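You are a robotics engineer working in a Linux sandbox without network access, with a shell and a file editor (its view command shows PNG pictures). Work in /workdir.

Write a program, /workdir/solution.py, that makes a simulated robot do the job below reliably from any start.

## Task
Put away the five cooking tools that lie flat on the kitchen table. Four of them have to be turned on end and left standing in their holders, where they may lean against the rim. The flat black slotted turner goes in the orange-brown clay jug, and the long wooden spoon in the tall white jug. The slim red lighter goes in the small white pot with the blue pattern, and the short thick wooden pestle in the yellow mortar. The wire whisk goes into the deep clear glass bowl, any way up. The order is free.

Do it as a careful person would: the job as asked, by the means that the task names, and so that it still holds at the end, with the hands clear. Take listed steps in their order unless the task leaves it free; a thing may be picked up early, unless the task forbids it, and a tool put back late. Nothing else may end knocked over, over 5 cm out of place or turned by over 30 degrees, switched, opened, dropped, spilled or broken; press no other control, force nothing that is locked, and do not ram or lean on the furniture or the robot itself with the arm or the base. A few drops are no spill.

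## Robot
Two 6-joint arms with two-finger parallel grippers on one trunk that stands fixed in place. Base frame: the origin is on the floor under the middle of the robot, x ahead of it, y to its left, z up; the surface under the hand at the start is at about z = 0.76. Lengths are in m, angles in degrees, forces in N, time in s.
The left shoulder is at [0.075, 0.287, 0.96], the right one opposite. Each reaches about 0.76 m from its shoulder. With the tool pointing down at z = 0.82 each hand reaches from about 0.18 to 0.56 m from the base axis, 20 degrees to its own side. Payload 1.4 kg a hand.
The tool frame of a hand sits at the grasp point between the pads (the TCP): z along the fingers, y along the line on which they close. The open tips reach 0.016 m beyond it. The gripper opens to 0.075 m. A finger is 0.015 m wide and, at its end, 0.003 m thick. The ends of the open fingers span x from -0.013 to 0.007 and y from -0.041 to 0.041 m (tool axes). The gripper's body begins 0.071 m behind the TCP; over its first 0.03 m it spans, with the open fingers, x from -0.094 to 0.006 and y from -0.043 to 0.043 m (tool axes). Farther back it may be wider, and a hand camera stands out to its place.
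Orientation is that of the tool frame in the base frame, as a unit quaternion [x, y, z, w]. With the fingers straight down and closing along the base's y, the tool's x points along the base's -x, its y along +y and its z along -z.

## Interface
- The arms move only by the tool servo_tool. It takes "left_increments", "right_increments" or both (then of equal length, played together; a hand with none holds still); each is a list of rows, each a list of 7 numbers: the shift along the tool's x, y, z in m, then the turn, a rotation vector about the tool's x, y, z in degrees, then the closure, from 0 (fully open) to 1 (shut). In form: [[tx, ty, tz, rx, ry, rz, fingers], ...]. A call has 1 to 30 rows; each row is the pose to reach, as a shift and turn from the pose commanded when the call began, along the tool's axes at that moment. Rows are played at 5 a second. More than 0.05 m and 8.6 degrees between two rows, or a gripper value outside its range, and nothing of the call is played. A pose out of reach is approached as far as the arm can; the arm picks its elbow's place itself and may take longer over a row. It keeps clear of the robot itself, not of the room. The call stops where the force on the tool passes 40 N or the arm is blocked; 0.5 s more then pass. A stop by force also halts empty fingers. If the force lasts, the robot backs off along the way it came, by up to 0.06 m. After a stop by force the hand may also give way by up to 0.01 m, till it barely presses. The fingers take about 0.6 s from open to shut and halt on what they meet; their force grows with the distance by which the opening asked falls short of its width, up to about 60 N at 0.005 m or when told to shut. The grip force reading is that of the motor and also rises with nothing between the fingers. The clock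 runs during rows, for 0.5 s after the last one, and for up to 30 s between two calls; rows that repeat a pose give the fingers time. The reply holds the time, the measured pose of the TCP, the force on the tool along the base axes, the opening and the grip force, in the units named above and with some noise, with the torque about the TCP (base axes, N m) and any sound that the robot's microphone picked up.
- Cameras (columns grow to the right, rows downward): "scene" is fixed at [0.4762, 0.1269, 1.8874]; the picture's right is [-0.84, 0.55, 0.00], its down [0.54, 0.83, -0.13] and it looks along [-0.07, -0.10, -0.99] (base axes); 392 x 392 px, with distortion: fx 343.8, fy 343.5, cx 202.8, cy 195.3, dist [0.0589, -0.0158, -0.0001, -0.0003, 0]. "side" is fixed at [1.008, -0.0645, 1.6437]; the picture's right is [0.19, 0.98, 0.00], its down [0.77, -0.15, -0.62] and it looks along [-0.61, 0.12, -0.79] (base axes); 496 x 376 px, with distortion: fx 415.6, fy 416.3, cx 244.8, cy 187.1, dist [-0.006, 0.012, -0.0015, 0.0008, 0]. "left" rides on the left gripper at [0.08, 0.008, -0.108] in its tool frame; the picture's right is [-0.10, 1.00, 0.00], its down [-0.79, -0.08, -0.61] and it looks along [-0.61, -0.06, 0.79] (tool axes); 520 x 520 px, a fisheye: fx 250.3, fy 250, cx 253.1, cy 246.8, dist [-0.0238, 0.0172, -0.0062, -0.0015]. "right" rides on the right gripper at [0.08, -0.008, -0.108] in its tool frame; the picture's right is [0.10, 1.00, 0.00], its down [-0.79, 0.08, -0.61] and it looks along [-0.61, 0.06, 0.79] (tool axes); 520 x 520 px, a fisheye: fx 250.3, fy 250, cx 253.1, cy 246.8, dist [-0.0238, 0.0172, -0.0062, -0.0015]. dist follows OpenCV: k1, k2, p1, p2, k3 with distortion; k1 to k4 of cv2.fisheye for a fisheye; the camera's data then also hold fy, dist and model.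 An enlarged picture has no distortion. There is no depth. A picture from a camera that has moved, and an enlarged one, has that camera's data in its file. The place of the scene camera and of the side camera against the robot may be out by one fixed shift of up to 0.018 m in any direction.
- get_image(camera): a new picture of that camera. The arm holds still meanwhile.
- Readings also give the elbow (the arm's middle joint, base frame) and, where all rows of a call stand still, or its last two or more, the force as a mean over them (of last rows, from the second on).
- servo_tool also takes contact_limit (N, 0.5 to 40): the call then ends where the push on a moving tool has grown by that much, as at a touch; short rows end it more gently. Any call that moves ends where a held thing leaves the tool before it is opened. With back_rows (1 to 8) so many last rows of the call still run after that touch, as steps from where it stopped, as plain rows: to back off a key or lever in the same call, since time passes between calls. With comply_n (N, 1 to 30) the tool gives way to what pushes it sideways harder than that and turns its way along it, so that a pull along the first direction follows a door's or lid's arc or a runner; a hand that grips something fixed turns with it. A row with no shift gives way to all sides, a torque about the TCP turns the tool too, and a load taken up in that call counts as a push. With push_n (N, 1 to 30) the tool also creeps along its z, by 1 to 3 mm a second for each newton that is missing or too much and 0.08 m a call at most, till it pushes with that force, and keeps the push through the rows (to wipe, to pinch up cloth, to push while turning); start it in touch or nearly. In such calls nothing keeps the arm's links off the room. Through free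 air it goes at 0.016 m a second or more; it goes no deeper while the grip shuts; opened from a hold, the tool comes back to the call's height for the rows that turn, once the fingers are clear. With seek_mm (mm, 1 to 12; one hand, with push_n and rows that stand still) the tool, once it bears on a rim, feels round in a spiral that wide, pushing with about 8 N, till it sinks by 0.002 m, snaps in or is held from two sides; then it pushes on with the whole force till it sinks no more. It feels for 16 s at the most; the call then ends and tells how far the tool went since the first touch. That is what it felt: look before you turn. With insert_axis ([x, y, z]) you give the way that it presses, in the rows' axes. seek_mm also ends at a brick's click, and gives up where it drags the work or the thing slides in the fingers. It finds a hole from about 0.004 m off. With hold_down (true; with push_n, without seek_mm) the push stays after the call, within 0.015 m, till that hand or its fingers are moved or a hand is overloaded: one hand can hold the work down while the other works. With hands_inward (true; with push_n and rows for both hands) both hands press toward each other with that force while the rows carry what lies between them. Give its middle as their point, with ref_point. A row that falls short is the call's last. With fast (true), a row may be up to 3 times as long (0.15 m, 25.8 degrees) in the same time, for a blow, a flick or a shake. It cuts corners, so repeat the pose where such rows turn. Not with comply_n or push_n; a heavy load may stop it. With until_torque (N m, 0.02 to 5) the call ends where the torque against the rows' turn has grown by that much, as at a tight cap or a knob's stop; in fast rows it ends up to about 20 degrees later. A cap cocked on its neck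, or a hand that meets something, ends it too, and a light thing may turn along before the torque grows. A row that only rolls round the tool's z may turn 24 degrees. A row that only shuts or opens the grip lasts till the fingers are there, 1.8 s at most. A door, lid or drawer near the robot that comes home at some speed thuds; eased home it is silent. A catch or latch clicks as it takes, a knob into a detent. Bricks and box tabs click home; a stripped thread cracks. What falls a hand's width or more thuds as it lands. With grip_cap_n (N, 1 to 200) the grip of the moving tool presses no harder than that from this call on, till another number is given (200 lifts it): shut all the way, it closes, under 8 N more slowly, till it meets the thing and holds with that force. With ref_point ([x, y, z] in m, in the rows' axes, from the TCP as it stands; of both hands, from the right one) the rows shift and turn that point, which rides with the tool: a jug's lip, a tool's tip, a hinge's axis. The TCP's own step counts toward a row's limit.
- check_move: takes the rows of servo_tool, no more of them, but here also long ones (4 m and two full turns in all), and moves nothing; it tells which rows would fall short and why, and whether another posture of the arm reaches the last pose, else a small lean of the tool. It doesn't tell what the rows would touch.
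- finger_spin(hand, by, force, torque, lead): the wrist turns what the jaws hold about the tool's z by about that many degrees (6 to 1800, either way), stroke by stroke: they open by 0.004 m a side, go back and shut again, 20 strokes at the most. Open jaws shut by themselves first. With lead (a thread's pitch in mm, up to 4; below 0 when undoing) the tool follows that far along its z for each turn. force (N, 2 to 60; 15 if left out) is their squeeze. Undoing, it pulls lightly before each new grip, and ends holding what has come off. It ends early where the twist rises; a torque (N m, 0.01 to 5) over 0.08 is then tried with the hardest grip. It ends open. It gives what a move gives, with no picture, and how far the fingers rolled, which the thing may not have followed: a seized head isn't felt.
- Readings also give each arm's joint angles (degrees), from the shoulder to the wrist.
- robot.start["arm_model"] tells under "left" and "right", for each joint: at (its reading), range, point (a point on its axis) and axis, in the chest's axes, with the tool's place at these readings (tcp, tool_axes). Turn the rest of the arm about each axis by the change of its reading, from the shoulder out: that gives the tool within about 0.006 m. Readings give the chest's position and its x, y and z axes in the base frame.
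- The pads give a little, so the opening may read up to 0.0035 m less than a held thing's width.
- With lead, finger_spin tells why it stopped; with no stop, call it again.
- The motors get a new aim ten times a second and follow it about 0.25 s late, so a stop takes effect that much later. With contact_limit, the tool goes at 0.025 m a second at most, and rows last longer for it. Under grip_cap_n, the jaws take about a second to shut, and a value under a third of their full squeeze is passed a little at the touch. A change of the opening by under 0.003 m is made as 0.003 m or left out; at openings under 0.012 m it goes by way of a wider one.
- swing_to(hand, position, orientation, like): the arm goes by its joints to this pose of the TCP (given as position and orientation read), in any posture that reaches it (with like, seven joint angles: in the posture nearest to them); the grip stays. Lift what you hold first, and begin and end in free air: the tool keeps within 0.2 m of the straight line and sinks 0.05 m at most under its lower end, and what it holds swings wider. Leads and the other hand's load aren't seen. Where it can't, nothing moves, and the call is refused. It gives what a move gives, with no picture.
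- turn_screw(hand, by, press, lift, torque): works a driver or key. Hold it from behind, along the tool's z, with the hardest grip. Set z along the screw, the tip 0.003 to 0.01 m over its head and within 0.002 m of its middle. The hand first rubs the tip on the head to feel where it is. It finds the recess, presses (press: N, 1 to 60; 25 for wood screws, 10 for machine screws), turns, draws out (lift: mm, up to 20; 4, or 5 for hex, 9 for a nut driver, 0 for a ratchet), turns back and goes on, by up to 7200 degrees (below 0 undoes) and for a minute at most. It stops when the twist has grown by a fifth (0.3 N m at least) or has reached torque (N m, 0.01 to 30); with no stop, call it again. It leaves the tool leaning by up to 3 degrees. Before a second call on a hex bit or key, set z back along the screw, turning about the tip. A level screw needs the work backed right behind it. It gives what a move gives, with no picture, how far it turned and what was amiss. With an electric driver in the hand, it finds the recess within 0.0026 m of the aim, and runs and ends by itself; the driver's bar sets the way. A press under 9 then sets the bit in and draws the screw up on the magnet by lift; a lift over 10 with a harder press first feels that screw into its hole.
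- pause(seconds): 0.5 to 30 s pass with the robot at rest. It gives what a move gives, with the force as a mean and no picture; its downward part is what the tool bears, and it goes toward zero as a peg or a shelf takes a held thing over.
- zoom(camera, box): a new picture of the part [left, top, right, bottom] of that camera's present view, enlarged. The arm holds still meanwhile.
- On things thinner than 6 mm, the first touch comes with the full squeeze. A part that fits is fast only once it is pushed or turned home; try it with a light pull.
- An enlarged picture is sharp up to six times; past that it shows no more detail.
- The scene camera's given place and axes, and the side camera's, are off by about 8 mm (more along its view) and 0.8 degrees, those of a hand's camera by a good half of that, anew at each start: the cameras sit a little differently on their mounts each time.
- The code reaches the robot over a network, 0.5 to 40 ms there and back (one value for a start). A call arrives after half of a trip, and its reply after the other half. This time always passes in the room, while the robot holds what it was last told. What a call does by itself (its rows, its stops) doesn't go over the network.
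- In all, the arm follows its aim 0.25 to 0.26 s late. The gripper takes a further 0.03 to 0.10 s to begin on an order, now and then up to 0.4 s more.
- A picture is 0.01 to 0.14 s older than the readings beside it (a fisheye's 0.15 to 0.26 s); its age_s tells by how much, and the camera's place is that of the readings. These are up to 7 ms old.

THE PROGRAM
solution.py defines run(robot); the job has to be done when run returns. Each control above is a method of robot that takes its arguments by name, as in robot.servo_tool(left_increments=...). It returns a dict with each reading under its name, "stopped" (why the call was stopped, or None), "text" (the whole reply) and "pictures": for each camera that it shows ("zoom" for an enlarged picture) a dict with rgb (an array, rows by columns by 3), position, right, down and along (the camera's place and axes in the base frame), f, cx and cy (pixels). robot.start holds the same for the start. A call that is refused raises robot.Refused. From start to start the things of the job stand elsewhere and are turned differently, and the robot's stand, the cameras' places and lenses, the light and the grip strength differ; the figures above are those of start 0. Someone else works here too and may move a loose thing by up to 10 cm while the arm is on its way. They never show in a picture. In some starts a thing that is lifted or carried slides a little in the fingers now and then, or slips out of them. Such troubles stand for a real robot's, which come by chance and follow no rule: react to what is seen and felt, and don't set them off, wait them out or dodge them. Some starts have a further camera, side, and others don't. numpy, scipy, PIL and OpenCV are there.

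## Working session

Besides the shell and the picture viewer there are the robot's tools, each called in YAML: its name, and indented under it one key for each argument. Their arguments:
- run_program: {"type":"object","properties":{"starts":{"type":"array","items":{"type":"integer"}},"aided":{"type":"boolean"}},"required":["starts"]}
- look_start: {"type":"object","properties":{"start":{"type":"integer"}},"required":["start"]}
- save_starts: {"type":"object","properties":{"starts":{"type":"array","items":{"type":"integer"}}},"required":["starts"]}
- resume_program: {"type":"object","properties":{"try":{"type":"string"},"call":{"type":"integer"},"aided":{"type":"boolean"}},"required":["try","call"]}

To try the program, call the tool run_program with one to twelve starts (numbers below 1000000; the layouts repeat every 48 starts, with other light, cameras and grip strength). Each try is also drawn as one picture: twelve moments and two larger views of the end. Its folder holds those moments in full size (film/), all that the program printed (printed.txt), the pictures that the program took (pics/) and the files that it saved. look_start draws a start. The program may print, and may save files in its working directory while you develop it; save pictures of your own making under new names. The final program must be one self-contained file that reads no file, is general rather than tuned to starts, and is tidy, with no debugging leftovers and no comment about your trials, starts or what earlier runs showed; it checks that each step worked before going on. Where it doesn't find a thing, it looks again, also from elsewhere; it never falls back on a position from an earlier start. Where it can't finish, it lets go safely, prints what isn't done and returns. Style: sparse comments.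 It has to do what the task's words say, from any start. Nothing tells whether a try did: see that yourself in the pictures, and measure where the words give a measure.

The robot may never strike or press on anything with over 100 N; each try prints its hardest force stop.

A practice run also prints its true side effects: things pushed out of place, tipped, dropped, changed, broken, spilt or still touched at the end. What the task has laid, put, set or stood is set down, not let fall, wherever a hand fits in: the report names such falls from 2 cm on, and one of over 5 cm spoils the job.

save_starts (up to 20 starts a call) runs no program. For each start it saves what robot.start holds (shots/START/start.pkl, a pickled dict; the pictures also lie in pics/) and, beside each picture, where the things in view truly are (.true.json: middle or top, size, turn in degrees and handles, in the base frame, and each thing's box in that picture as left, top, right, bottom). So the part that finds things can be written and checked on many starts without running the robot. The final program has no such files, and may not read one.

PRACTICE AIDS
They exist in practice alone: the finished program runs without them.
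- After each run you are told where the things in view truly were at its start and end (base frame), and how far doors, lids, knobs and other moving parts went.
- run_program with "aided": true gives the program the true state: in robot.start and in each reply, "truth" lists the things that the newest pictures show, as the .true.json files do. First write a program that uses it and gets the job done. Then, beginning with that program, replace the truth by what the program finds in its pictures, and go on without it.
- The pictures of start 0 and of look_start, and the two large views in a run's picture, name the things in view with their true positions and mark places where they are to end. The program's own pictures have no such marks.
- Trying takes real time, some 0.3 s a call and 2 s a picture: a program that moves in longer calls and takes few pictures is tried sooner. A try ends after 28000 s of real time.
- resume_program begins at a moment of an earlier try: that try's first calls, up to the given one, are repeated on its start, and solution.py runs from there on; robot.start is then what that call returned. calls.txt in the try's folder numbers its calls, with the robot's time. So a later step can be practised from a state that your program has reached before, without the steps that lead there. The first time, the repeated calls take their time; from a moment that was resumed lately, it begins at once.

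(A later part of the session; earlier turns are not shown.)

View /workdir/view/c.png

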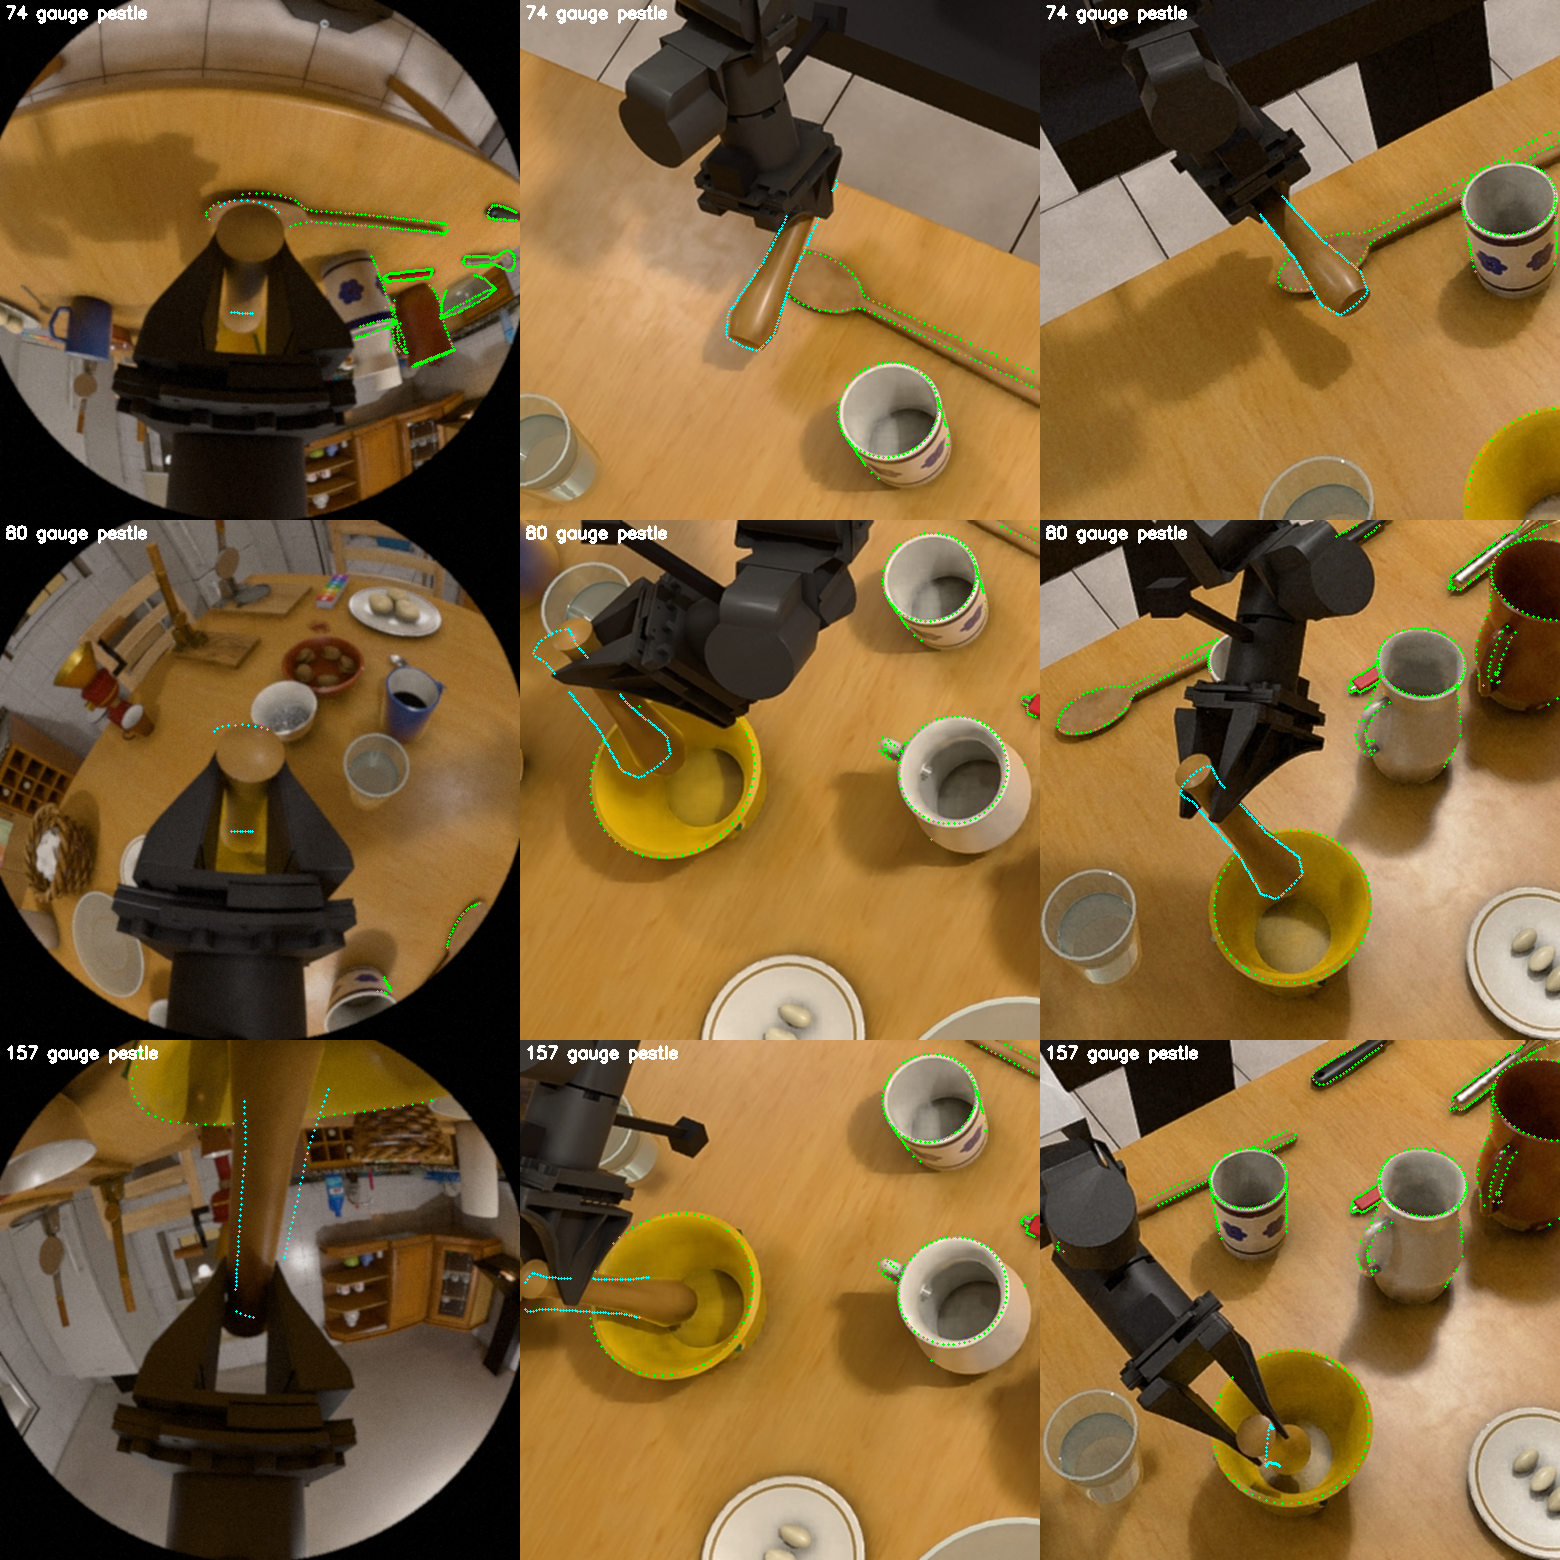

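```bash
cd /workdir/dev; wc -l src/*.py; cat src/a_base.py src/b_things.py
```

```text
  252 src/a_base.py
  186 src/b_things.py
  323 src/c_vision.py
  187 src/d_rig.py
   81 src/e_survey.py
  214 src/f_plan.py
  325 src/g_job.py
 1568 total
"""Puts five cooking tools away in their holders.

The outlines of known shapes are matched in the pictures of all cameras. The same matches calibrate the
cameras and the arms. Poses are 4 x 4 matrices in the base frame; joints are in degrees.
"""
import copy
import itertools
from collections import namedtuple

import cv2
import numpy as np
from scipy.spatial import ConvexHull
from scipy.spatial.transform import Rotation as Rot

TABLE = 0.76
UP = np.array([0.0, 0.0, 1.0])


def metres(rows):
    return np.array(rows, float) / 1000


# Stations along each tool in mm: place, half width, half thickness, height of the middle as it lies.
TOOLS = {
    "pestle": metres([(0, 0, 0, 19), (1, 13, 13, 19), (3, 14.5, 14.5, 19), (20, 20, 20, 19), (40, 17.5, 17.5, 19),
                      (70, 13.2, 13.2, 19), (110, 12.2, 12.2, 19), (150, 11.2, 11.2, 19), (164, 14, 14, 19),
                      (168, 9, 9, 19), (170, 0, 0, 19)]),
    "lighter": metres([(0, 0, 0, 6), (0.2, 9, 5, 6), (2, 11.4, 6.3, 6), (82, 11.4, 6.3, 6), (86, 9.4, 5.3, 6),
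                       (123, 9.4, 5.3, 6), (124, 3.5, 3.5, 6), (131, 3.2, 3.2, 6), (132, 0, 0, 6)]),
    "whisk": metres([(0, 0, 0, 10), (1, 2, 2, 10), (10, 2, 2, 10), (12, 10, 10, 10), (120, 10.3, 10.3, 17.5),
                     (127, 6, 6, 18.5), (150, 8, 8, 21), (182, 14.6, 14.6, 23.5), (212, 23, 23, 25.5),
                     (242, 26.7, 26.7, 27.5), (265, 22, 22, 28), (280, 13.5, 13.5, 29), (289, 0, 0, 29)]),
    "spoon": metres([(0, 0, 0, 8.5), (2, 4.7, 4.7, 8.5), (6, 6.4, 6.4, 8.5), (212, 4.9, 4.9, 8), (220, 12, 5, 8),
                     (230, 19, 5, 8), (245, 23.5, 5, 8.5), (258, 24.4, 5, 9), (275, 22, 4, 9.5), (290, 13.5, 3, 10),
                     (299, 0, 0, 10.5)]),
    "turner": metres([(0, 0, 0, 8), (4, 9.5, 6, 8), (12, 12, 7.5, 8), (45, 12.4, 7.5, 9), (80, 10.4, 7, 9.5),
                      (121, 8, 6, 12), (123, 4.3, 4, 12), (170, 4.4, 4, 15.5), (227, 4.5, 4, 7), (228, 20, 2, 4),
                      (233, 25, 2, 3.5), (257, 36.8, 2, 2), (316, 38.5, 2, 9), (324, 33.7, 2, 10), (327, 25, 2, 10.5),
                      (327.2, 0, 0, 10.5)]),
}
# Outer wall of each vessel in mm: height, radius. A cup is any small vessel that isn't part of the job.
VESSELS = {
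    "mortar": metres([(0, 43.5), (25, 47), (50, 54), (70, 61), (86.5, 65)]),
    "pot": metres([(0, 34), (10, 37), (95.5, 39)]),
    "bowl": metres([(0, 40), (18, 62), (34, 75), (50, 82), (70.5, 92)]),
    "white jug": metres([(0, 40), (25, 45.5), (48, 49.5), (90, 42), (125, 36), (152, 40.5)]),
    "clay jug": metres([(0, 43), (20, 52), (55, 55.5), (100, 49), (135, 52), (166, 56)]),
    "cup": metres([(0, 31), (95, 38)]),
}
# Middle line of the jugs' handles in mm: radius, height.
HANDLES = {
    "white jug": metres([(37, 128), (60, 127), (72, 102), (66, 70), (49, 56)]),
    "clay jug": metres([(54, 138), (68, 136), (78, 108), (75, 76), (58, 62)]),
}
HANDLE_RADIUS = 0.005
# Each tool's holder, in the order of work.
HOLDERS = {"pestle": "mortar", "whisk": "bowl", "lighter": "pot", "spoon": "white jug", "turner": "clay jug"}
# A way to stand a tool: the station of its foot, how far that is from the holder's axis and above the table (mm), the
# leans to let go at and the lean at rest, the stations where it may be gripped (the best first), and a cost.
Stand = namedtuple("Stand", "foot out up leans rest stations cost")
STANDS = {
    "pestle": [Stand(0, 0, 18, (22, 8), 29, (130, 115, 145), 0)],
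    "whisk": [Stand(0, -50, 26, (64,), 70, (105, 90), 0)],
    "lighter": [Stand(0, -5, 7, (11,), 22, (112, 118), 0), Stand(132, -5, 6, (11,), 25, (20, 14), 0.7)],
    "spoon": [Stand(0, -8, 6, (9,), 17, (185, 172, 198), 0)],
    "turner": [Stand(0, -8, 7, (12,), 21, (195, 205), 0)],
}
# Stations where a tool may be gripped to shift it on the table, the best first.
SHIFT_STATIONS = {"pestle": (75, 95, 115, 55), "whisk": (105, 85, 60, 35), "lighter": (55, 35, 75, 18, 105),
                  "spoon": (170, 140, 195, 100, 60), "turner": (105, 80, 150, 190, 50)}
# Colour against the table's, as logarithms of red over green and green over blue; then how far each may stray.
WHITE, WOOD = (-0.19, -0.37, 0.09, 0.2), (0, -0.03, 0.07, 0.2)
TINTS = {"pestle": WOOD, "spoon": WOOD, "turner": WHITE, "whisk": (-0.11, -0.25, 0.15, 0.3),
         "lighter": (0.7, -0.45, 0.45, 0.25), "mortar": (-0.02, 1.1, 0.12, 0.5), "pot": WHITE, "white jug": WHITE,
         "clay jug": (0.33, 0.15, 0.2, 0.5), "bowl": (-0.09, -0.17, 0.12, 0.22), "cup": (-0.2, -0.4, 0.3, 0.5)}
# Wood hardly differs from the table, so its edge is told from a shadow's by the colours across it: the share
# of that cue, and the weights of log red, green and blue at TAPS outside the edge.
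TAPS = metres([-6, -3, 0, 3, 6])
WOODEN = {
    "pestle": (0.3, [(0.7, -4.4, 3.1), (9.5, -2.1, -4.7), (2.9, -4.2, 1.9), (-8.2, 2.4, 0.7), (-4.9, 8.3, -1)]),
    "spoon": (0.55, [(8.3, -6.1, -0.1), (10.5, -15.2, 6.2), (-2.6, -3.6, 0.8), (-10.7, 14.5, -4.4), (-5.5, 10.4, -2.5)]),
}
# Two edges of an open finger as its own camera sees them, in the tool frame.
FINGER_EDGES = [metres([(3.7, 40.7, 15.9), (3.7, 41.3, 13.2), (3.7, 43.8, -1.3), (3.7, 45.9, -11.6), (3.7, 63.9, -55)]),
                metres([(-10.3, 38.7, 15.2), (-13.4, 38.7, 12.1), (-24.5, 38.7, -1.3), (-36, 38.7, -21.9)])]
# Balls that fill the hand, in the tool frame: x, y, z, radius. A finger's y counts from its pad.
FINGER_BALLS = metres([(1, 2, 12, 4), (-7, 2, 11, 4), (0, 3, 1, 6), (-16, 3, 0, 5), (-1, 5, -14, 8), (-27, 4, -14, 6),
                       (-2, 11, -31, 10), (-22, 10, -32, 10), (-43, 8, -32, 8), (-4, 14, -50, 13), (-30, 14, -50, 13),
                       (-57, 13, -49, 12), (-83, 14, -58, 12)])
PALM_BALLS = metres([(x, y, -71, 17) for x in (-78, -44, -6) for y in (-30, 0, 30)]
                    + [(-44, 0, -98, 30), (-44, 0, -126, 30), (-78, 0, -88, 17), (86, 0, -113, 20)]
                    + [(x, 0, -113, 8) for x in (0, 18, 36, 54)])
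# Corners of what a finger and half the palm hide from their camera.
FINGER_HULL = metres([(4, -1, 17), (4, 4, 17), (-11, -1, 16), (-40, -1, -20), (-83, -1, -55), (-83, 20, -55), (4, 27, -55)])
PALM_HULL = metres([(4, 60, -69), (-94, 45, -55), (4, 45, -85), (-14, 35, -140)])
# Balls that fill an arm: the shares of the vectors that Chain.forward gives in the centre, and the radius.
UPPER_BALLS = np.array([(1 - t, t, 0, 0, 0, 0, 0, 0.05) for t in np.linspace(0, 1, 5)]
                       + [(0, 1 - t, t, 0, 0, 0, 0, 0.04) for t in np.linspace(0.17, 0.83, 5)])
WRIST_BALLS = np.array([(0, 0, 1, 0, 0, 0, 0, 0.045)] + [(0, 0, 0, 1, *ball) for ball in metres(
    [(0, 0, 0, 34), (-35, 0, 25, 30), (0, 0, 35, 31), (0, 0, 60, 31)]
    + [(19 * np.cos(t), 19 * np.sin(t), 81, 13) for t in np.radians(np.arange(0, 360, 60))])])
LINK_BALLS = np.r_[UPPER_BALLS, WRIST_BALLS]
OPEN = 0.075
PARK = np.array([-75, 0, 85, 65, 90, 0])
SURVEY = np.array([(-10, -20, 108, 55, 50, -35), (-4, -8, 102, 69, 83, -2), (19, 8, 89, 66, 90, -72),
                   (50, 21, 67, 70, 123, 53), (26, 14, 78, 39, 95, 4), (21, 16, 79, 63, 87, 84)])


def unit(v):
    v = np.asarray(v, float)
    return v / (np.linalg.norm(v, axis=-1, keepdims=True) + 1e-12)


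def dot(a, b):
    return (a * b).sum(-1)


def level(angle):
    angle = np.asarray(angle, float)
    return np.stack([np.cos(angle), np.sin(angle), 0 * angle], -1)


def pose(p=(0, 0, 0), R=np.eye(3)):
    p = np.asarray(p, float)
    M = np.zeros(np.broadcast_shapes(p.shape[:-1], R.shape[:-2]) + (4, 4))
    M[..., :3, :3], M[..., :3, 3], M[..., 3, 3] = R, p, 1
    return M


def turn(vector):
    vector = np.asarray(vector, float)
    return Rot.from_rotvec(vector.reshape(-1, 3)).as_matrix().reshape(vector.shape + (3,))


def axes(x, z):
    """The rotation with this x axis whose z axis is nearest to z."""
    x, z = np.broadcast_arrays(unit(x), z)
    y = unit(np.cross(z, x))
    return np.stack([x, y, np.cross(x, y)], -1)


def step(twist, pivot=np.zeros(3)):
    """The motion of a twist: a rotation vector about the pivot, then a shift."""
    R = turn(twist[..., :3])
    return pose(twist[..., 3:] + pivot - R @ pivot, R)


def raised(M, height):
    return pose(np.multiply.outer(height, UP)) @ M


def twist_of(M):
    return np.r_[Rot.from_matrix(M[:3, :3]).as_rotvec(), M[:3, 3]]


def inverse(M):
    R = np.swapaxes(M[..., :3, :3], -1, -2)
    return pose(-(R @ M[..., :3, 3:])[..., 0], R)


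def carry(M, points):
    return points @ np.swapaxes(M[..., :3, :3], -1, -2) + M[..., None, :3, 3]


def spaced(rows, gap, columns=3):
    """Evenly spaced rows along a polyline."""
    arc = np.r_[0, np.cumsum(np.linalg.norm(np.diff(rows[:, :columns], axis=0), axis=1))]
    at = np.linspace(0, arc[-1], int(arc[-1] / gap) + 2)
    return np.stack([np.interp(at, arc, column) for column in rows.T], -1)


def segments(lines):
    """Middles and directions of the pieces of polylines."""
    lines = np.asarray(lines)
    return (lines[:, 1:] + lines[:, :-1]).reshape(-1, 3) / 2, unit(np.diff(lines, axis=1)).reshape(-1, 3)


def joined(pairs):
    return tuple(np.concatenate(part) for part in zip(*pairs))


def combinations(*values):
    return [grid.ravel() for grid in np.meshgrid(*values, indexing="ij")]


def spread(degrees, millimetres):
    """The standard deviations of a twist."""
    return np.r_[np.radians(np.broadcast_to(degrees, 3)), np.broadcast_to(millimetres, 3) / 1000]


class Unknown:
    """A few numbers to be estimated, which are expected to be near zero."""

    def __init__(self, sigma):
        self.sigma = np.asarray(sigma, float) + 1e-7
        self.x = np.zeros(len(self.sigma))


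class Chain:
    """Closed-form kinematics of one arm. Its joints: yaw, shoulder, elbow, pitch, bend, roll."""

    def __init__(self, model, chest):
        point = np.array(model["point"]) + chest
        self.side = -np.sign(model["axis"][0][2])
        self.limits = np.delete(np.array(model["range"]), 2, 0)
        self.base = np.r_[point[0, :2], point[1, 2]]
        self.offset = np.linalg.norm(point[1] - self.base)
        self.upper = np.linalg.norm(point[3] - point[1])
        self.fore = np.linalg.norm(point[4] - point[3])
        self.crook = np.radians(model["at"][1] + model["at"][3]) - np.arccos((point[4, 2] - point[3, 2]) / self.fore)
        bend_axis = np.array(model["axis"][5])
        wrist = point[5] + bend_axis * dot(point[4] - point[5], bend_axis)
        self.link = np.linalg.norm(wrist - point[4])
        self.tool = np.array(model["tool_axes"]) @ (np.array(model["tcp"]) + chest - wrist) * [1, 0, 1]

    def forward(self, q):
        """The tool's pose; then shoulder, elbow, pitch joint and wrist, and the wrist's axes ahead, across and over."""
        q = np.radians(q)
        out = level(-self.side * q[..., 0])

        def way(angle):
            return np.sin(angle)[..., None] * out + np.cos(angle)[..., None] * UP

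        shoulder = self.base + self.offset * out
        elbow = shoulder + self.upper * way(q[..., 1])
        knuckle = elbow + self.fore * way(q[..., 1] + q[..., 2] - self.crook)
        pitch = q[..., 1] + q[..., 2] + q[..., 3]
        wrist = knuckle + self.link * way(pitch)
        bend, roll = self.side * (q[..., 4:5] - np.pi / 2), -self.side * q[..., 5:6]
        z = np.cos(bend) * way(pitch) + np.sin(bend) * np.cross(UP, out)
        under = way(pitch + np.pi / 2)
        R = axes(np.cos(roll) * under + np.sin(roll) * np.cross(z, under), z)
        vectors = [shoulder, elbow, knuckle, wrist, way(pitch), np.cross(UP, out), -under]
        return pose(wrist + R @ self.tool, R), np.stack(vectors, -2)

    def inverse(self, M):
        """The joints for a pose, and by how many degrees the arm is short of being stretched straight."""
        wrist = M[..., :3, 3] - M[..., :3, :3] @ self.tool - self.base
        out = unit(wrist * [1, 1, 0])
        x, z = M[..., :3, 0], M[..., :3, 2]
        pitch = np.arctan2(dot(z, out), z[..., 2]) % (2 * np.pi)
        bend = np.arcsin(np.clip(dot(z, np.cross(UP, out)), -1, 1))
        under = np.cos(pitch)[..., None] * out - np.sin(pitch)[..., None] * UP
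        roll = np.arctan2(dot(x, np.cross(z, under)), dot(x, under))
        r = dot(wrist, out) - self.offset - self.link * np.sin(pitch)
        h = wrist[..., 2] - self.link * np.cos(pitch)
        fold = np.arccos(np.clip((r * r + h * h - self.upper ** 2 - self.fore ** 2) / (2 * self.upper * self.fore), -1, 1))
        shoulder = np.arctan2(r, h) - np.arctan2(self.fore * np.sin(fold), self.upper + self.fore * np.cos(fold))
        elbow = fold + self.crook
        q = [-self.side * np.arctan2(out[..., 1], out[..., 0]), shoulder, elbow, pitch - shoulder - elbow,
             np.pi / 2 + self.side * bend, -self.side * roll]
        return np.degrees(np.stack(q, -1)), np.degrees(fold)


class Thing:
    """Something on the table. Its x axis runs along a tool, or from a vessel's axis to its handle."""
    lying = faint = False

    def __init__(self, name, M):
        self.name, self.M = name, M

    def moved(self, M):
        return type(self)(self.name, M)

    @property
    def middle(self):
        return carry(self.M, self.centre[None])[0]

    def outline(self, eye):
        """Points and tangents of the outline as seen from eye."""
        points, tangents = self.own_outline(carry(inverse(self.M), eye[None])[0])
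        return carry(self.M, points), tangents @ self.M[:3, :3].T


class Tool(Thing):
    """A tool. Its stations run from 0 at the handle's end, or the pestle's thick end, to its length."""

    def __init__(self, name, M):
        super().__init__(name, M)
        self.shape = TOOLS[name]
        self.length = self.shape[-1, 0]
        self.centre = self.axis_at(self.length / 2)
        self.slack = spread((0, 1.5, 1.5), (6, 4, 2)) if name == "pestle" else spread((2, 0.2, 1.5), (6, 4, 0.5))

    @property
    def lying(self):
        return self.skin()[:, 2].max() < TABLE + 0.045

    @property
    def faint(self):
        return self.name in WOODEN and self.lying

    def axis_at(self, s):
        s = np.asarray(s, float)
        return np.stack([s, 0 * s, np.interp(s, self.shape[:, 0], self.shape[:, 3])], -1)

    def upright(self, holder, stand, lean, way, roll):
        """Poses with the foot in a holder, for each lean, direction of lean and roll in degrees."""
        lean, way, roll = np.radians([lean, way, roll])
        x = np.sin(lean)[:, None] * level(way) + np.cos(lean)[:, None] * UP
        at = holder.M[:3, 3] + (stand.out * level(way) + stand.up * UP) / 1000
        end = pose(self.axis_at(stand.foot / 1000), turn(np.pi * UP * (stand.foot > 0)))
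        return pose(at, axes(x, UP) @ turn(roll[:, None] * [1, 0, 0])) @ inverse(end)

    def width_at(self, s):
        return 2 * np.interp(s, self.shape[:, 0], self.shape[:, 1])

    def own_outline(self, eye):
        s, a, b, _ = spaced(self.shape, self.length / 60, 2).T
        middle = self.axis_at(s)
        half = np.stack([0 * s, a, b], -1) + 1e-6
        side = half * unit(half * np.cross([1, 0, 0], eye - middle))
        return segments([middle + side, (middle - side)[::-1]])

    def skin(self):
        return carry(self.M, self.axis_at(np.linspace(0.03, 0.97, 30) * self.length))

    def own_balls(self):
        s = np.linspace(0.006, self.length - 0.006, int(self.length / 0.012))
        a, b = (np.interp(s, self.shape[:, 0], self.shape[:, k]) for k in (1, 2))
        radius = np.minimum(np.maximum(b, np.minimum(a, 0.007)), np.minimum(s, self.length - s))
        middle, out = self.axis_at(s), (a - radius)[:, None] * [0, 1, 0]
        wide = a - radius > 0.003
        return joined([(middle, radius), ((middle + out)[wide], radius[wide]), ((middle - out)[wide], radius[wide])])

    def balls(self):
        points, radii = self.own_balls()
        return carry(self.M, points), radii

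    def hides(self, points, eye):
        return behind(points, eye, *self.balls())

    def distance(self, points):
        return ball_distance(points, *self.balls())

    def gap(self, points):
        """The distance as seen from above."""
        centres, radii = self.balls()
        return ball_distance(points * [1, 1, 0], centres * [1, 1, 0], radii)


class Vessel(Thing):
    slack = spread((0, 0, 3), (5, 5, 0))

    def __init__(self, name, M):
        super().__init__(name, M)
        self.wall = VESSELS[name]
        self.height, self.rim = self.wall[-1]
        self.centre = self.height * UP
        self.handle = np.insert(spaced(HANDLES[name], 0.008), 1, 0, 1) if name in HANDLES else np.zeros((0, 3))

    def covers(self, points, eye):
        z = np.linspace(0, self.height, 14)
        t = (z - points[:, 2:]) / (eye[2] - points[:, 2:] + 1e-9)
        xy = points[:, None, :2] + t[..., None] * (eye - points)[:, None, :2]
        return ((np.linalg.norm(xy, axis=-1) < np.interp(z, *self.wall.T) - 0.002) & (t > 0) & (t < 1)).any(1)

    def hides(self, points, eye):
        if self.name == "bowl":
            return np.zeros(len(points), bool)
        own = inverse(self.M)
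        return self.covers(carry(own, points), carry(own, eye[None])[0])

    def skin(self):
        return carry(self.M, self.centre + (self.rim - 0.008) * level(np.linspace(0, 2 * np.pi, 30)))

    def flank(self, eye):
        """Points of the outer wall that face the eye."""
        way = eye - self.middle
        angle, z = combinations(np.linspace(-0.9, 0.9, 9), np.linspace(0.02, 0.07, 6))
        points = np.interp(z, *self.wall.T)[:, None] * level(angle + np.arctan2(way[1], way[0])) + z[:, None] * UP
        return self.M[:3, 3] + points[:len(points) if unit(way)[2] < 0.93 else 1]

    def own_outline(self, eye):
        out = level(np.linspace(0, 2 * np.pi, 64, endpoint=False))
        parts = []
        z = np.linspace(0.008, self.height - 0.008, 18)
        r = np.interp(z, *self.wall.T)
        slope = np.gradient(r, z)
        c = (r + slope * (eye[2] - z)) / np.hypot(*eye[:2])
        z, r, slope, c = (v[np.abs(c) < 0.8] for v in (z, r, slope, c))
        for sign in (1, -1):
            side = level(np.arctan2(eye[1], eye[0]) + sign * np.arccos(c))
            parts.append((r[:, None] * side + z[:, None] * UP, unit(UP + slope[:, None] * side)))
        if len(self.handle):
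            side = HANDLE_RADIUS * unit(np.cross(np.gradient(self.handle, axis=0), eye - self.handle))
            parts.append(segments([self.handle + side, self.handle - side]))
        points, tangents = joined(parts)
        seen = ~self.covers(points, eye)
        return joined([(self.centre + self.rim * out, np.cross(UP, out)), (points[seen], tangents[seen])])

    def gap(self, points):
        return np.linalg.norm((points - self.middle)[..., :2], axis=-1) - self.wall[0, 1]

    def contains(self, tool):
        foot = min(tool.skin(), key=lambda point: point[2])
        return not tool.lying and foot[2] < self.middle[2] - 0.02 and np.linalg.norm((foot - self.middle)[:2]) < self.rim

    def distance(self, points):
        own = (points - self.M[:3, 3]) @ self.M[:3, :3]
        r, z = np.hypot(own[..., 0], own[..., 1]), own[..., 2]
        wall = np.abs(r - np.interp(z, *self.wall.T) + 0.0025)
        distance = np.hypot(wall, np.maximum(z - self.height, 0)) - 0.0025
        if len(self.handle):
            distance = np.minimum(distance, ball_distance(own, self.handle, np.full(len(self.handle), 0.007)))
        return distance


def without(things, *names):
    return [thing for thing in things if thing.name not in names]


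def footing(things):
    return [thing for thing in things if thing.lying or thing.name in VESSELS]


def overlap(thing, others):
    """The share of a thing that lies where others are."""
    return np.mean(np.any([other.gap(thing.skin()) < 0.008 for other in others], 0))


def ball_distance(points, centres, radii):
    """From points to a cluster of balls; only a lower bound where that is far."""
    middle = centres.mean(0)
    distance = np.linalg.norm(points - middle, axis=-1) - (np.linalg.norm(centres - middle, axis=1) + radii).max()
    near = distance < 0.04
    close = points[near] - middle
    squares = dot(close, close)[:, None] - 2 * close @ (centres - middle).T + dot(centres - middle, centres - middle)
    distance[near] = (np.sqrt(np.maximum(squares, 0)) - radii).min(1)
    return distance


def behind(points, eye, centres, radii):
    """Which points lie behind one of the balls."""
    way, centres = points - eye, centres - eye
    along = unit(way) @ centres.T
    between = (along > 0.03) & (along < np.linalg.norm(way, axis=1)[:, None])
    return (between & (dot(centres, centres) - along ** 2 < radii ** 2)).any(1)
```

```bash
cd /workdir/dev; cat src/c_vision.py
```

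```text
def sample(image, uv):
    flat = uv.reshape(-1, 2).astype(np.float32)
    grid = np.resize(flat, (len(flat) // 1024 + 1, 1024, 2))
    values = cv2.remap(image, grid, None, cv2.INTER_LINEAR).reshape(-1, *image.shape[2:])
    return values[:len(flat)].reshape(uv.shape[:-1] + image.shape[2:])


def doubled(normal):
    x, y = normal[..., 0], normal[..., 1]
    return np.stack([x * x - y * y, 2 * x * y], -1)


def edge_field(log, matt):
    """Edge strength, 0 to 1, times the cosine and sine of twice the angle of the normal. Matt: without highlights."""
    soft = cv2.GaussianBlur(log, (0, 0), 0.9)
    if matt:
        soft = 1.4 * np.log(np.maximum(np.exp(soft[..., 0]) - 0.5 * np.exp(soft[..., 2]) + 12, 25))
    gx, gy = (np.atleast_3d(cv2.Sobel(soft, cv2.CV_32F, *order)) / 8 for order in ((1, 0), (0, 1)))
    xx, yy, xy = (gx * gx).mean(2), (gy * gy).mean(2), (gx * gy).mean(2)
    size = np.sqrt(xx + yy) + 1e-6
    return np.stack([xx - yy, 2 * xy], -1) / (size * (cv2.dilate(size, np.ones((3, 3), np.uint8)) + 0.025))[..., None]


def blend(name, edge, colour_at):
    share, weights = WOODEN[name]
    return (1 - share) * edge + share * np.tanh(sum(colour_at(tap) @ w for tap, w in zip(TAPS, np.float32(weights))))


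def likeness(tint, name):
    usual, stray = np.float32(TINTS[name]).reshape(2, 2)
    return np.exp(-0.5 * (((tint[..., :2] - usual) / stray) ** 4).sum(-1))


class Lens:
    def __init__(self, picture):
        self.f = np.array([picture["f"], picture.get("fy", picture["f"])])
        self.c = np.array([picture["cx"], picture["cy"]])
        self.model, self.dist = picture.get("model"), picture.get("dist")
        self.size = np.array(picture["rgb"].shape[1::-1])
        rows = np.array([picture["right"], picture["down"], picture["along"]])
        self.given = pose(picture["position"], axes(rows[0], rows[2]))
        self.M = self.given

    @property
    def eye(self):
        return self.M[:3, 3]

    def project(self, points):
        q = (points - self.eye) @ self.M[:3, :3]
        r = np.hypot(q[..., 0], q[..., 1]) + 1e-9
        if self.model == "fisheye":
            t = np.minimum(np.arctan2(r, q[..., 2]), 1.3)
            t = t * np.polyval(np.r_[self.dist[::-1], 1], t * t)
        else:
            t = np.minimum(r / np.maximum(q[..., 2], 1e-3), 3)
            if self.model == "radial":
                t = t * np.polyval([self.dist[1], self.dist[0], 1], np.minimum(t * t, 1.5))
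        return self.c + self.f * q[..., :2] * (t / r)[..., None]

    def normals(self, points, tangents):
        uv = self.project(points)
        return uv, unit(self.project(points + 1e-4 * tangents) - uv)[..., ::-1] * [-1, 1]


class View(Lens):
    """A picture. place(view) gives its camera's pose from the unknowns. Screens (balls) and loads may hide things."""

    def __init__(self, picture, place, unknowns, doubt, screens, loads):
        super().__init__(picture)
        self.log = np.log(picture["rgb"].astype(np.float32) + 25)
        self.soft = cv2.GaussianBlur(self.log, (0, 0), 0.7)
        chroma = -np.diff(self.soft, axis=2)
        table = (np.abs(chroma - (0.22, 0.55)) < (0.15, 0.3)).all(2)
        tint = np.dstack([chroma, self.soft[..., 1]])
        self.tint = tint - np.float32(np.median(tint[table], 0) if table.mean() > 0.05 else (0.25, 0.5, 5))
        self.valid = np.zeros(self.log.shape[:2], np.float32)
        self.valid[3:-3, 3:-3] = 1
        if self.model == "fisheye":
            v, u = np.indices(self.valid.shape)
            self.valid[np.hypot(u - self.c[0], v - self.c[1]) > 1.06 * self.f[0]] = 0
        self.place, self.error, self.screens, self.loads = place, Unknown(doubt), screens, loads
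        self.unknowns, self.fields = unknowns + [self.error], {}
        self.update()

    def update(self):
        self.M = self.place(self)

    def field(self, wooden, blur):
        if (wooden, blur) not in self.fields:
            if blur:
                field = cv2.GaussianBlur(self.field(wooden, 0), (0, 0), blur) * np.float32(np.sqrt(1 + blur * blur / 3))
            else:
                field = edge_field(self.log, wooden) * self.valid[..., None]
            self.fields = dict(list(self.fields.items())[-3:] + [((wooden, blur), field)])
        return self.fields[wooden, blur]

    def shows(self, points, things, name):
        """Which points of the named thing are in sight."""
        seen = sample(self.valid, self.project(points)) > 0.99
        if seen.any():
            if self.screens:
                seen &= ~behind(points, self.eye, *self.screens)
            for other in without([*things, *self.loads], name):
                seen &= ~other.hides(points, self.eye)
        return seen

    def colours(self, points, things, name):
        return sample(self.tint, self.project(points))[self.shows(points, things, name)]


class Sight:
    """The part of a thing's outline that a picture can show."""

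    def __init__(self, view, thing, things=()):
        points, tangents = thing.outline(view.eye)
        seen = view.shows(points, things, thing.name)
        self.view, self.points, self.tangents = view, points[seen], tangents[seen]
        self.name, self.faint = thing.name, thing.faint

    def agreement(self, M=np.eye(4), blur=0):
        """For each point, moved by M, how well an edge of the picture runs along its tangent: -1 to 1."""
        uv, normal = self.view.normals(carry(M, self.points), self.tangents @ np.swapaxes(M[..., :3, :3], -1, -2))
        value = dot(sample(self.view.field(self.faint, blur), uv), doubled(normal))
        if not self.faint:
            return value
        across = normal * self.view.f[0] / np.linalg.norm(self.points - self.view.eye, axis=1)[:, None]
        return blend(self.name, value, lambda tap: sample(self.view.soft, uv + tap * across))

    def edges(self, reach):
        """Pixels from each point to the likeliest edge across it, a weight, and pixels per metre of shift."""
        view = self.view
        uv, normal = view.normals(self.points, self.tangents)
        gain = np.stack([dot(view.project(self.points + e) - uv, normal) for e in 1e-5 * np.eye(3)], -1) / 1e-5
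        steps = np.arange(-np.ceil(reach) - 1, np.ceil(reach) + 1.1, 0.5)
        line = uv[:, None] + steps[:, None] * normal[:, None]
        along = normal[:, None, ::-1] * [1, -1]
        colour = sum(sample(view.soft, line + k * along) for k in (-1.5, 0, 1.5)) / 3
        size = np.sqrt((np.gradient(colour, 0.5, axis=1) ** 2).mean(2)) * (sample(view.valid, line) > 0.99)
        left, mid, right = size[:, :-2], size[:, 1:-1], size[:, 2:]
        peak = (mid >= left) & (mid > right) & (np.minimum(left, right) > 0)
        merit = peak * mid / (mid + 0.03) * np.exp(-(steps[1:-1] / reach) ** 2)
        best = np.arange(len(uv)), merit.argmax(1)
        bow = np.minimum(left[best] + right[best] - 2 * mid[best], -1e-9)
        offset = steps[1:-1][best[1]] + 0.25 * np.clip((left[best] - right[best]) / bow, -2, 2)
        return offset, merit[best] ** 2 / (1 + (2 * offset / reach) ** 2), gain


def match(thing, views, things=()):
    """How well the worse half of a thing's outline agrees with the pictures, and how many points they show."""
    sights = [Sight(view, thing, things) for view in views]
    values = np.concatenate([sight.agreement() for sight in sights])
    half = np.concatenate([sight.tangents @ thing.M[:3, 0] > 0 for sight in sights])
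    return min(values[part].sum() / (part.sum() + 12) for part in (half, ~half)), len(values)


def resemblance(thing, views, things=()):
    """How much a thing's place in the pictures looks like it, by outline and colour."""
    colours = np.concatenate([view.colours(thing.skin(), things, thing.name) for view in views])
    score = match(thing, views, things)[0] * min(1, 0.3 + likeness(colours, thing.name).sum() / (len(colours) + 1))
    if thing.name in ("pot", "white jug"):
        wall = np.concatenate([view.colours(thing.flank(view.eye), things, thing.name) for view in views])
        if len(wall) > 40:
            blue, dark = np.mean(wall[:, 1] < -0.6), np.median(wall[:, 2]) < -0.3
            score *= (0.6 if (0.03 < blue < 0.3) != (thing.name == "pot") else 1) * (0.6 if dark else 1)
    return score


def climb(sights, motion, sigma, count=1000, blurs=(3, 2, 1, 0.6)):
    """Random search for the x whose motion(x) lays the sights on edges."""
    random = np.random.default_rng(0)
    best = np.zeros((1, len(sigma)))
    for k, blur in enumerate(blurs):
        x = best[random.integers(len(best), size=count)] + random.normal(size=(count, len(sigma))) * sigma * 0.35 ** k
        x = np.r_[best, x]
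        M = motion(x)
        score = sum(sight.agreement(M, blur).sum(1) for sight in sights if len(sight.points))
        best = x[np.argsort(0.15 * ((x / (sigma + 1e-9)) ** 2).sum(1) - score)[:max(1, 24 >> 2 * k)]]
    return best[0]


def fit(views, things, free, unknowns=(), reaches=(4, 3, 2, 2, 1.5)):
    """Adjusts the things in free (name: spread) and the unknowns till outlines lie on edges."""
    shifts = {name: Unknown(sigma) for name, sigma in free.items()}
    start = {thing.name: thing.M for thing in things if thing.name in free}
    unknowns = list(unknowns) + list(shifts.values())
    ends = np.cumsum([0] + [len(u.x) for u in unknowns])
    column = dict(zip(unknowns, ends))

    def placed(thing):
        return start[thing.name] @ step(shifts[thing.name].x, thing.centre)

    def jacobian(place, own):
        J, back = np.zeros((6, ends[-1])), inverse(place())
        for u in own:
            for k in range(len(u.x) if u in column else 0):
                u.x[k] += 1e-5
                J[:, column[u] + k] = twist_of(place() @ back) / 1e-5
                u.x[k] -= 1e-5
        return J

    for reach in reaches:
        for view in views:
            view.update()
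        firm = np.concatenate([u.sigma ** -2 / (1 + ((u.x / u.sigma) ** 2).sum() / 20) for u in unknowns])
        H, g = np.diag(firm), -firm * np.concatenate([u.x for u in unknowns])
        moves = {t.name: jacobian(lambda: placed(t), [shifts[t.name]]) if t.name in free else 0 for t in things}
        for view in views:
            camera = jacobian(lambda: view.place(view), view.unknowns)
            for thing in things if camera.any() else [thing for thing in things if thing.name in free]:
                sight = Sight(view, thing, things)
                if len(sight.points) > 5 and not thing.faint:
                    offset, weight, gain = sight.edges(reach)
                    weight = weight / (3 + dot(gain, gain) * 0.002 ** 2)
                    rows = np.c_[np.cross(sight.points, gain), gain] @ (moves[thing.name] - camera)
                    H += rows.T @ (weight[:, None] * rows)
                    g += rows.T @ (weight * offset)
        change = np.linalg.solve(H, g)
        for u in unknowns:
            u.x += change[column[u]:column[u] + len(u.x)]
        for thing in things:
            if thing.name in free:
                thing.M = placed(thing)
    for view in views:
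        view.update()


class Map:
    """The pictures laid out on a level plane at some height above the table."""
    CELL, BINS, MARGIN = 0.0016, 24, 115
    AREA = ((0.14, -0.62), (0.92, 0.62))

    def __init__(self, views, name, things=()):
        self.name, self.things = name, things
        height = VESSELS[name][-1, 0] if name in VESSELS else TOOLS[name][:, 3].mean()
        x, y = (np.arange(low, high, self.CELL) for low, high in zip(*self.AREA))
        self.points = np.stack(np.broadcast_arrays(x[None], y[:, None], TABLE + height), -1)
        size, grid = self.points.shape[1::-1], self.points[2::5, 2::5]
        coarse = grid.reshape(-1, 3)
        free = np.all([thing.gap(coarse) > 0.006 for thing in footing(things) if not thing.faint], 0)
        field, log, total = np.zeros((3,) + self.points.shape, np.float32)
        for view in views:
            way = view.eye - coarse
            detail = np.clip(view.f[0] * self.CELL * way[:, 2] / dot(way, way), 0, 0.7) ** 2
            weight = free * detail * np.clip(4 * unit(way)[:, 2] - 2.4, 0, 1) * view.shows(coarse, things, name)
            uv = np.float32(view.project(self.points))
            valid, near, warped = (cv2.remap(image, uv, None, cv2.INTER_LINEAR)
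                                   for image in (view.valid, likeness(view.tint, name), view.log))
            weight = cv2.resize(np.float32(weight).reshape(grid.shape[:2]), size) * cv2.erode(valid, np.ones((9, 9)))
            gate = weight * (0.2 + 0.8 * cv2.dilate(near, np.ones((5, 5))))
            field[..., :2] += gate[..., None] * edge_field(warped, name in WOODEN)
            log += weight[..., None] * warped
            total += weight[..., None]
        field, log = (cv2.GaussianBlur(image / (total + 1e-3), (0, 0), 1.1) for image in (field, log))
        known = cv2.erode(np.float32(total[..., 0] > 0.02), np.ones((9, 9)))
        self.layers = []
        for way in np.float32(level(np.arange(self.BINS) * 2 * np.pi / self.BINS)[:, :2]):
            layer = field[..., :2] @ doubled(way)
            if name in WOODEN:
                layer = known * blend(name, layer, lambda tap: cv2.warpAffine(log, np.c_[np.eye(2), -way * tap / self.CELL], size))
            self.layers.append(np.pad(layer, self.MARGIN))

    def response(self, points, tangents):
        cells = np.round(points[:, :2] / self.CELL).astype(int) + self.MARGIN
        bins = np.round(np.arctan2(-tangents[:, 0], tangents[:, 1]) * self.BINS / (2 * np.pi)).astype(int) % self.BINS
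        rows, columns = self.points.shape[:2]
        total = np.zeros((rows, columns), np.float32)
        for (j, i), k in zip(cells, bins):
            total += self.layers[k][i:i + rows, j:j + columns]
        return total / len(cells)

    def peaks(self, model, points, tangents, count):
        half = tangents @ model.M[:3, 0] > 0
        response = np.minimum(*(self.response(points[part], tangents[part]) for part in (half, ~half)))
        rows, columns = np.nonzero((response >= cv2.dilate(response, np.ones((15, 15), np.uint8))) & (response > 0.03))
        return [(response[rows[k], columns[k]], model.moved(pose(np.r_[self.points[rows[k], columns[k], :2], TABLE]) @ model.M))
                for k in np.argsort(-response[rows, columns])[:count]]

    def candidates(self, count, table):
        found, kept = [], []
        if self.name in VESSELS:
            model, out = Vessel(self.name, pose()), level(np.linspace(0, 2 * np.pi, 96, endpoint=False))
            found = self.peaks(model, model.rim * out, np.cross(UP, out), 3 * count)
        else:
            tool = Tool(self.name, pose())
            for yaw in np.linspace(0, 2 * np.pi, int(tool.length * 330), endpoint=False):
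                model = tool.moved(pose(R=turn(yaw * UP)) @ pose(-tool.centre * [1, 1, 0]))
                found += self.peaks(model, *(part[::2] for part in model.outline(10 * UP)), 6)
        for _, thing in sorted(found, key=lambda pair: -pair[0]):
            new = all(np.linalg.norm(thing.middle - t.middle) > 0.015 or dot(thing.M[:3, 0], t.M[:3, 0]) < 0.9 for t in kept)
            if new and len(kept) < count and table.inset(thing.middle) > -0.02 and overlap(thing, footing(self.things)) < 0.45:
                kept.append(thing)
        return kept


class Table:
    """The table top, as far as the pictures show it."""
    CELL, CORNER = 0.005, (0.1, -0.7)

    def __init__(self, views):
        x, y = (low + self.CELL * np.arange(count) for low, count in zip(self.CORNER, (180, 280)))
        points = np.stack(np.broadcast_arrays(x[None], y[:, None], TABLE), -1)
        votes = np.zeros(points.shape[:2])
        for view in views:
            uv = view.project(points)
            tint = sample(view.tint, uv)
            wood = ((tint > (-0.1, -0.22, -0.55)) & (tint < (0.12, 0.3, 0.6))).all(2)
            votes += (sample(view.valid, uv) > 0.99) * (unit(view.eye - points)[..., 2] > 0.5) * (wood - 0.55)
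        wood = cv2.morphologyEx(np.uint8(votes > 0), cv2.MORPH_OPEN, np.ones((4, 4)))
        _, labels, stats, _ = cv2.connectedComponentsWithStats(wood, connectivity=4)
        top = labels == 1 + stats[1:, cv2.CC_STAT_AREA].argmax()
        sides = ConvexHull(points[top][:, :2]).equations
        self.sides = sides[(sides[:, 0] < -0.9) | (sides[:, 1] > 0.9)]
        self.room = cv2.distanceTransform(np.uint8(top), cv2.DIST_L2, 3) * self.CELL

    def bare(self, points):
        """How far the points are from where the pictures show anything but the table top."""
        return sample(self.room, (points[..., :2] - self.CORNER) / self.CELL)

    def inset(self, points):
        """How far the points are within the near and the left edge."""
        return -(points[..., :2] @ self.sides[:, :2].T + self.sides[:, 2]).max(-1, initial=-1)
```

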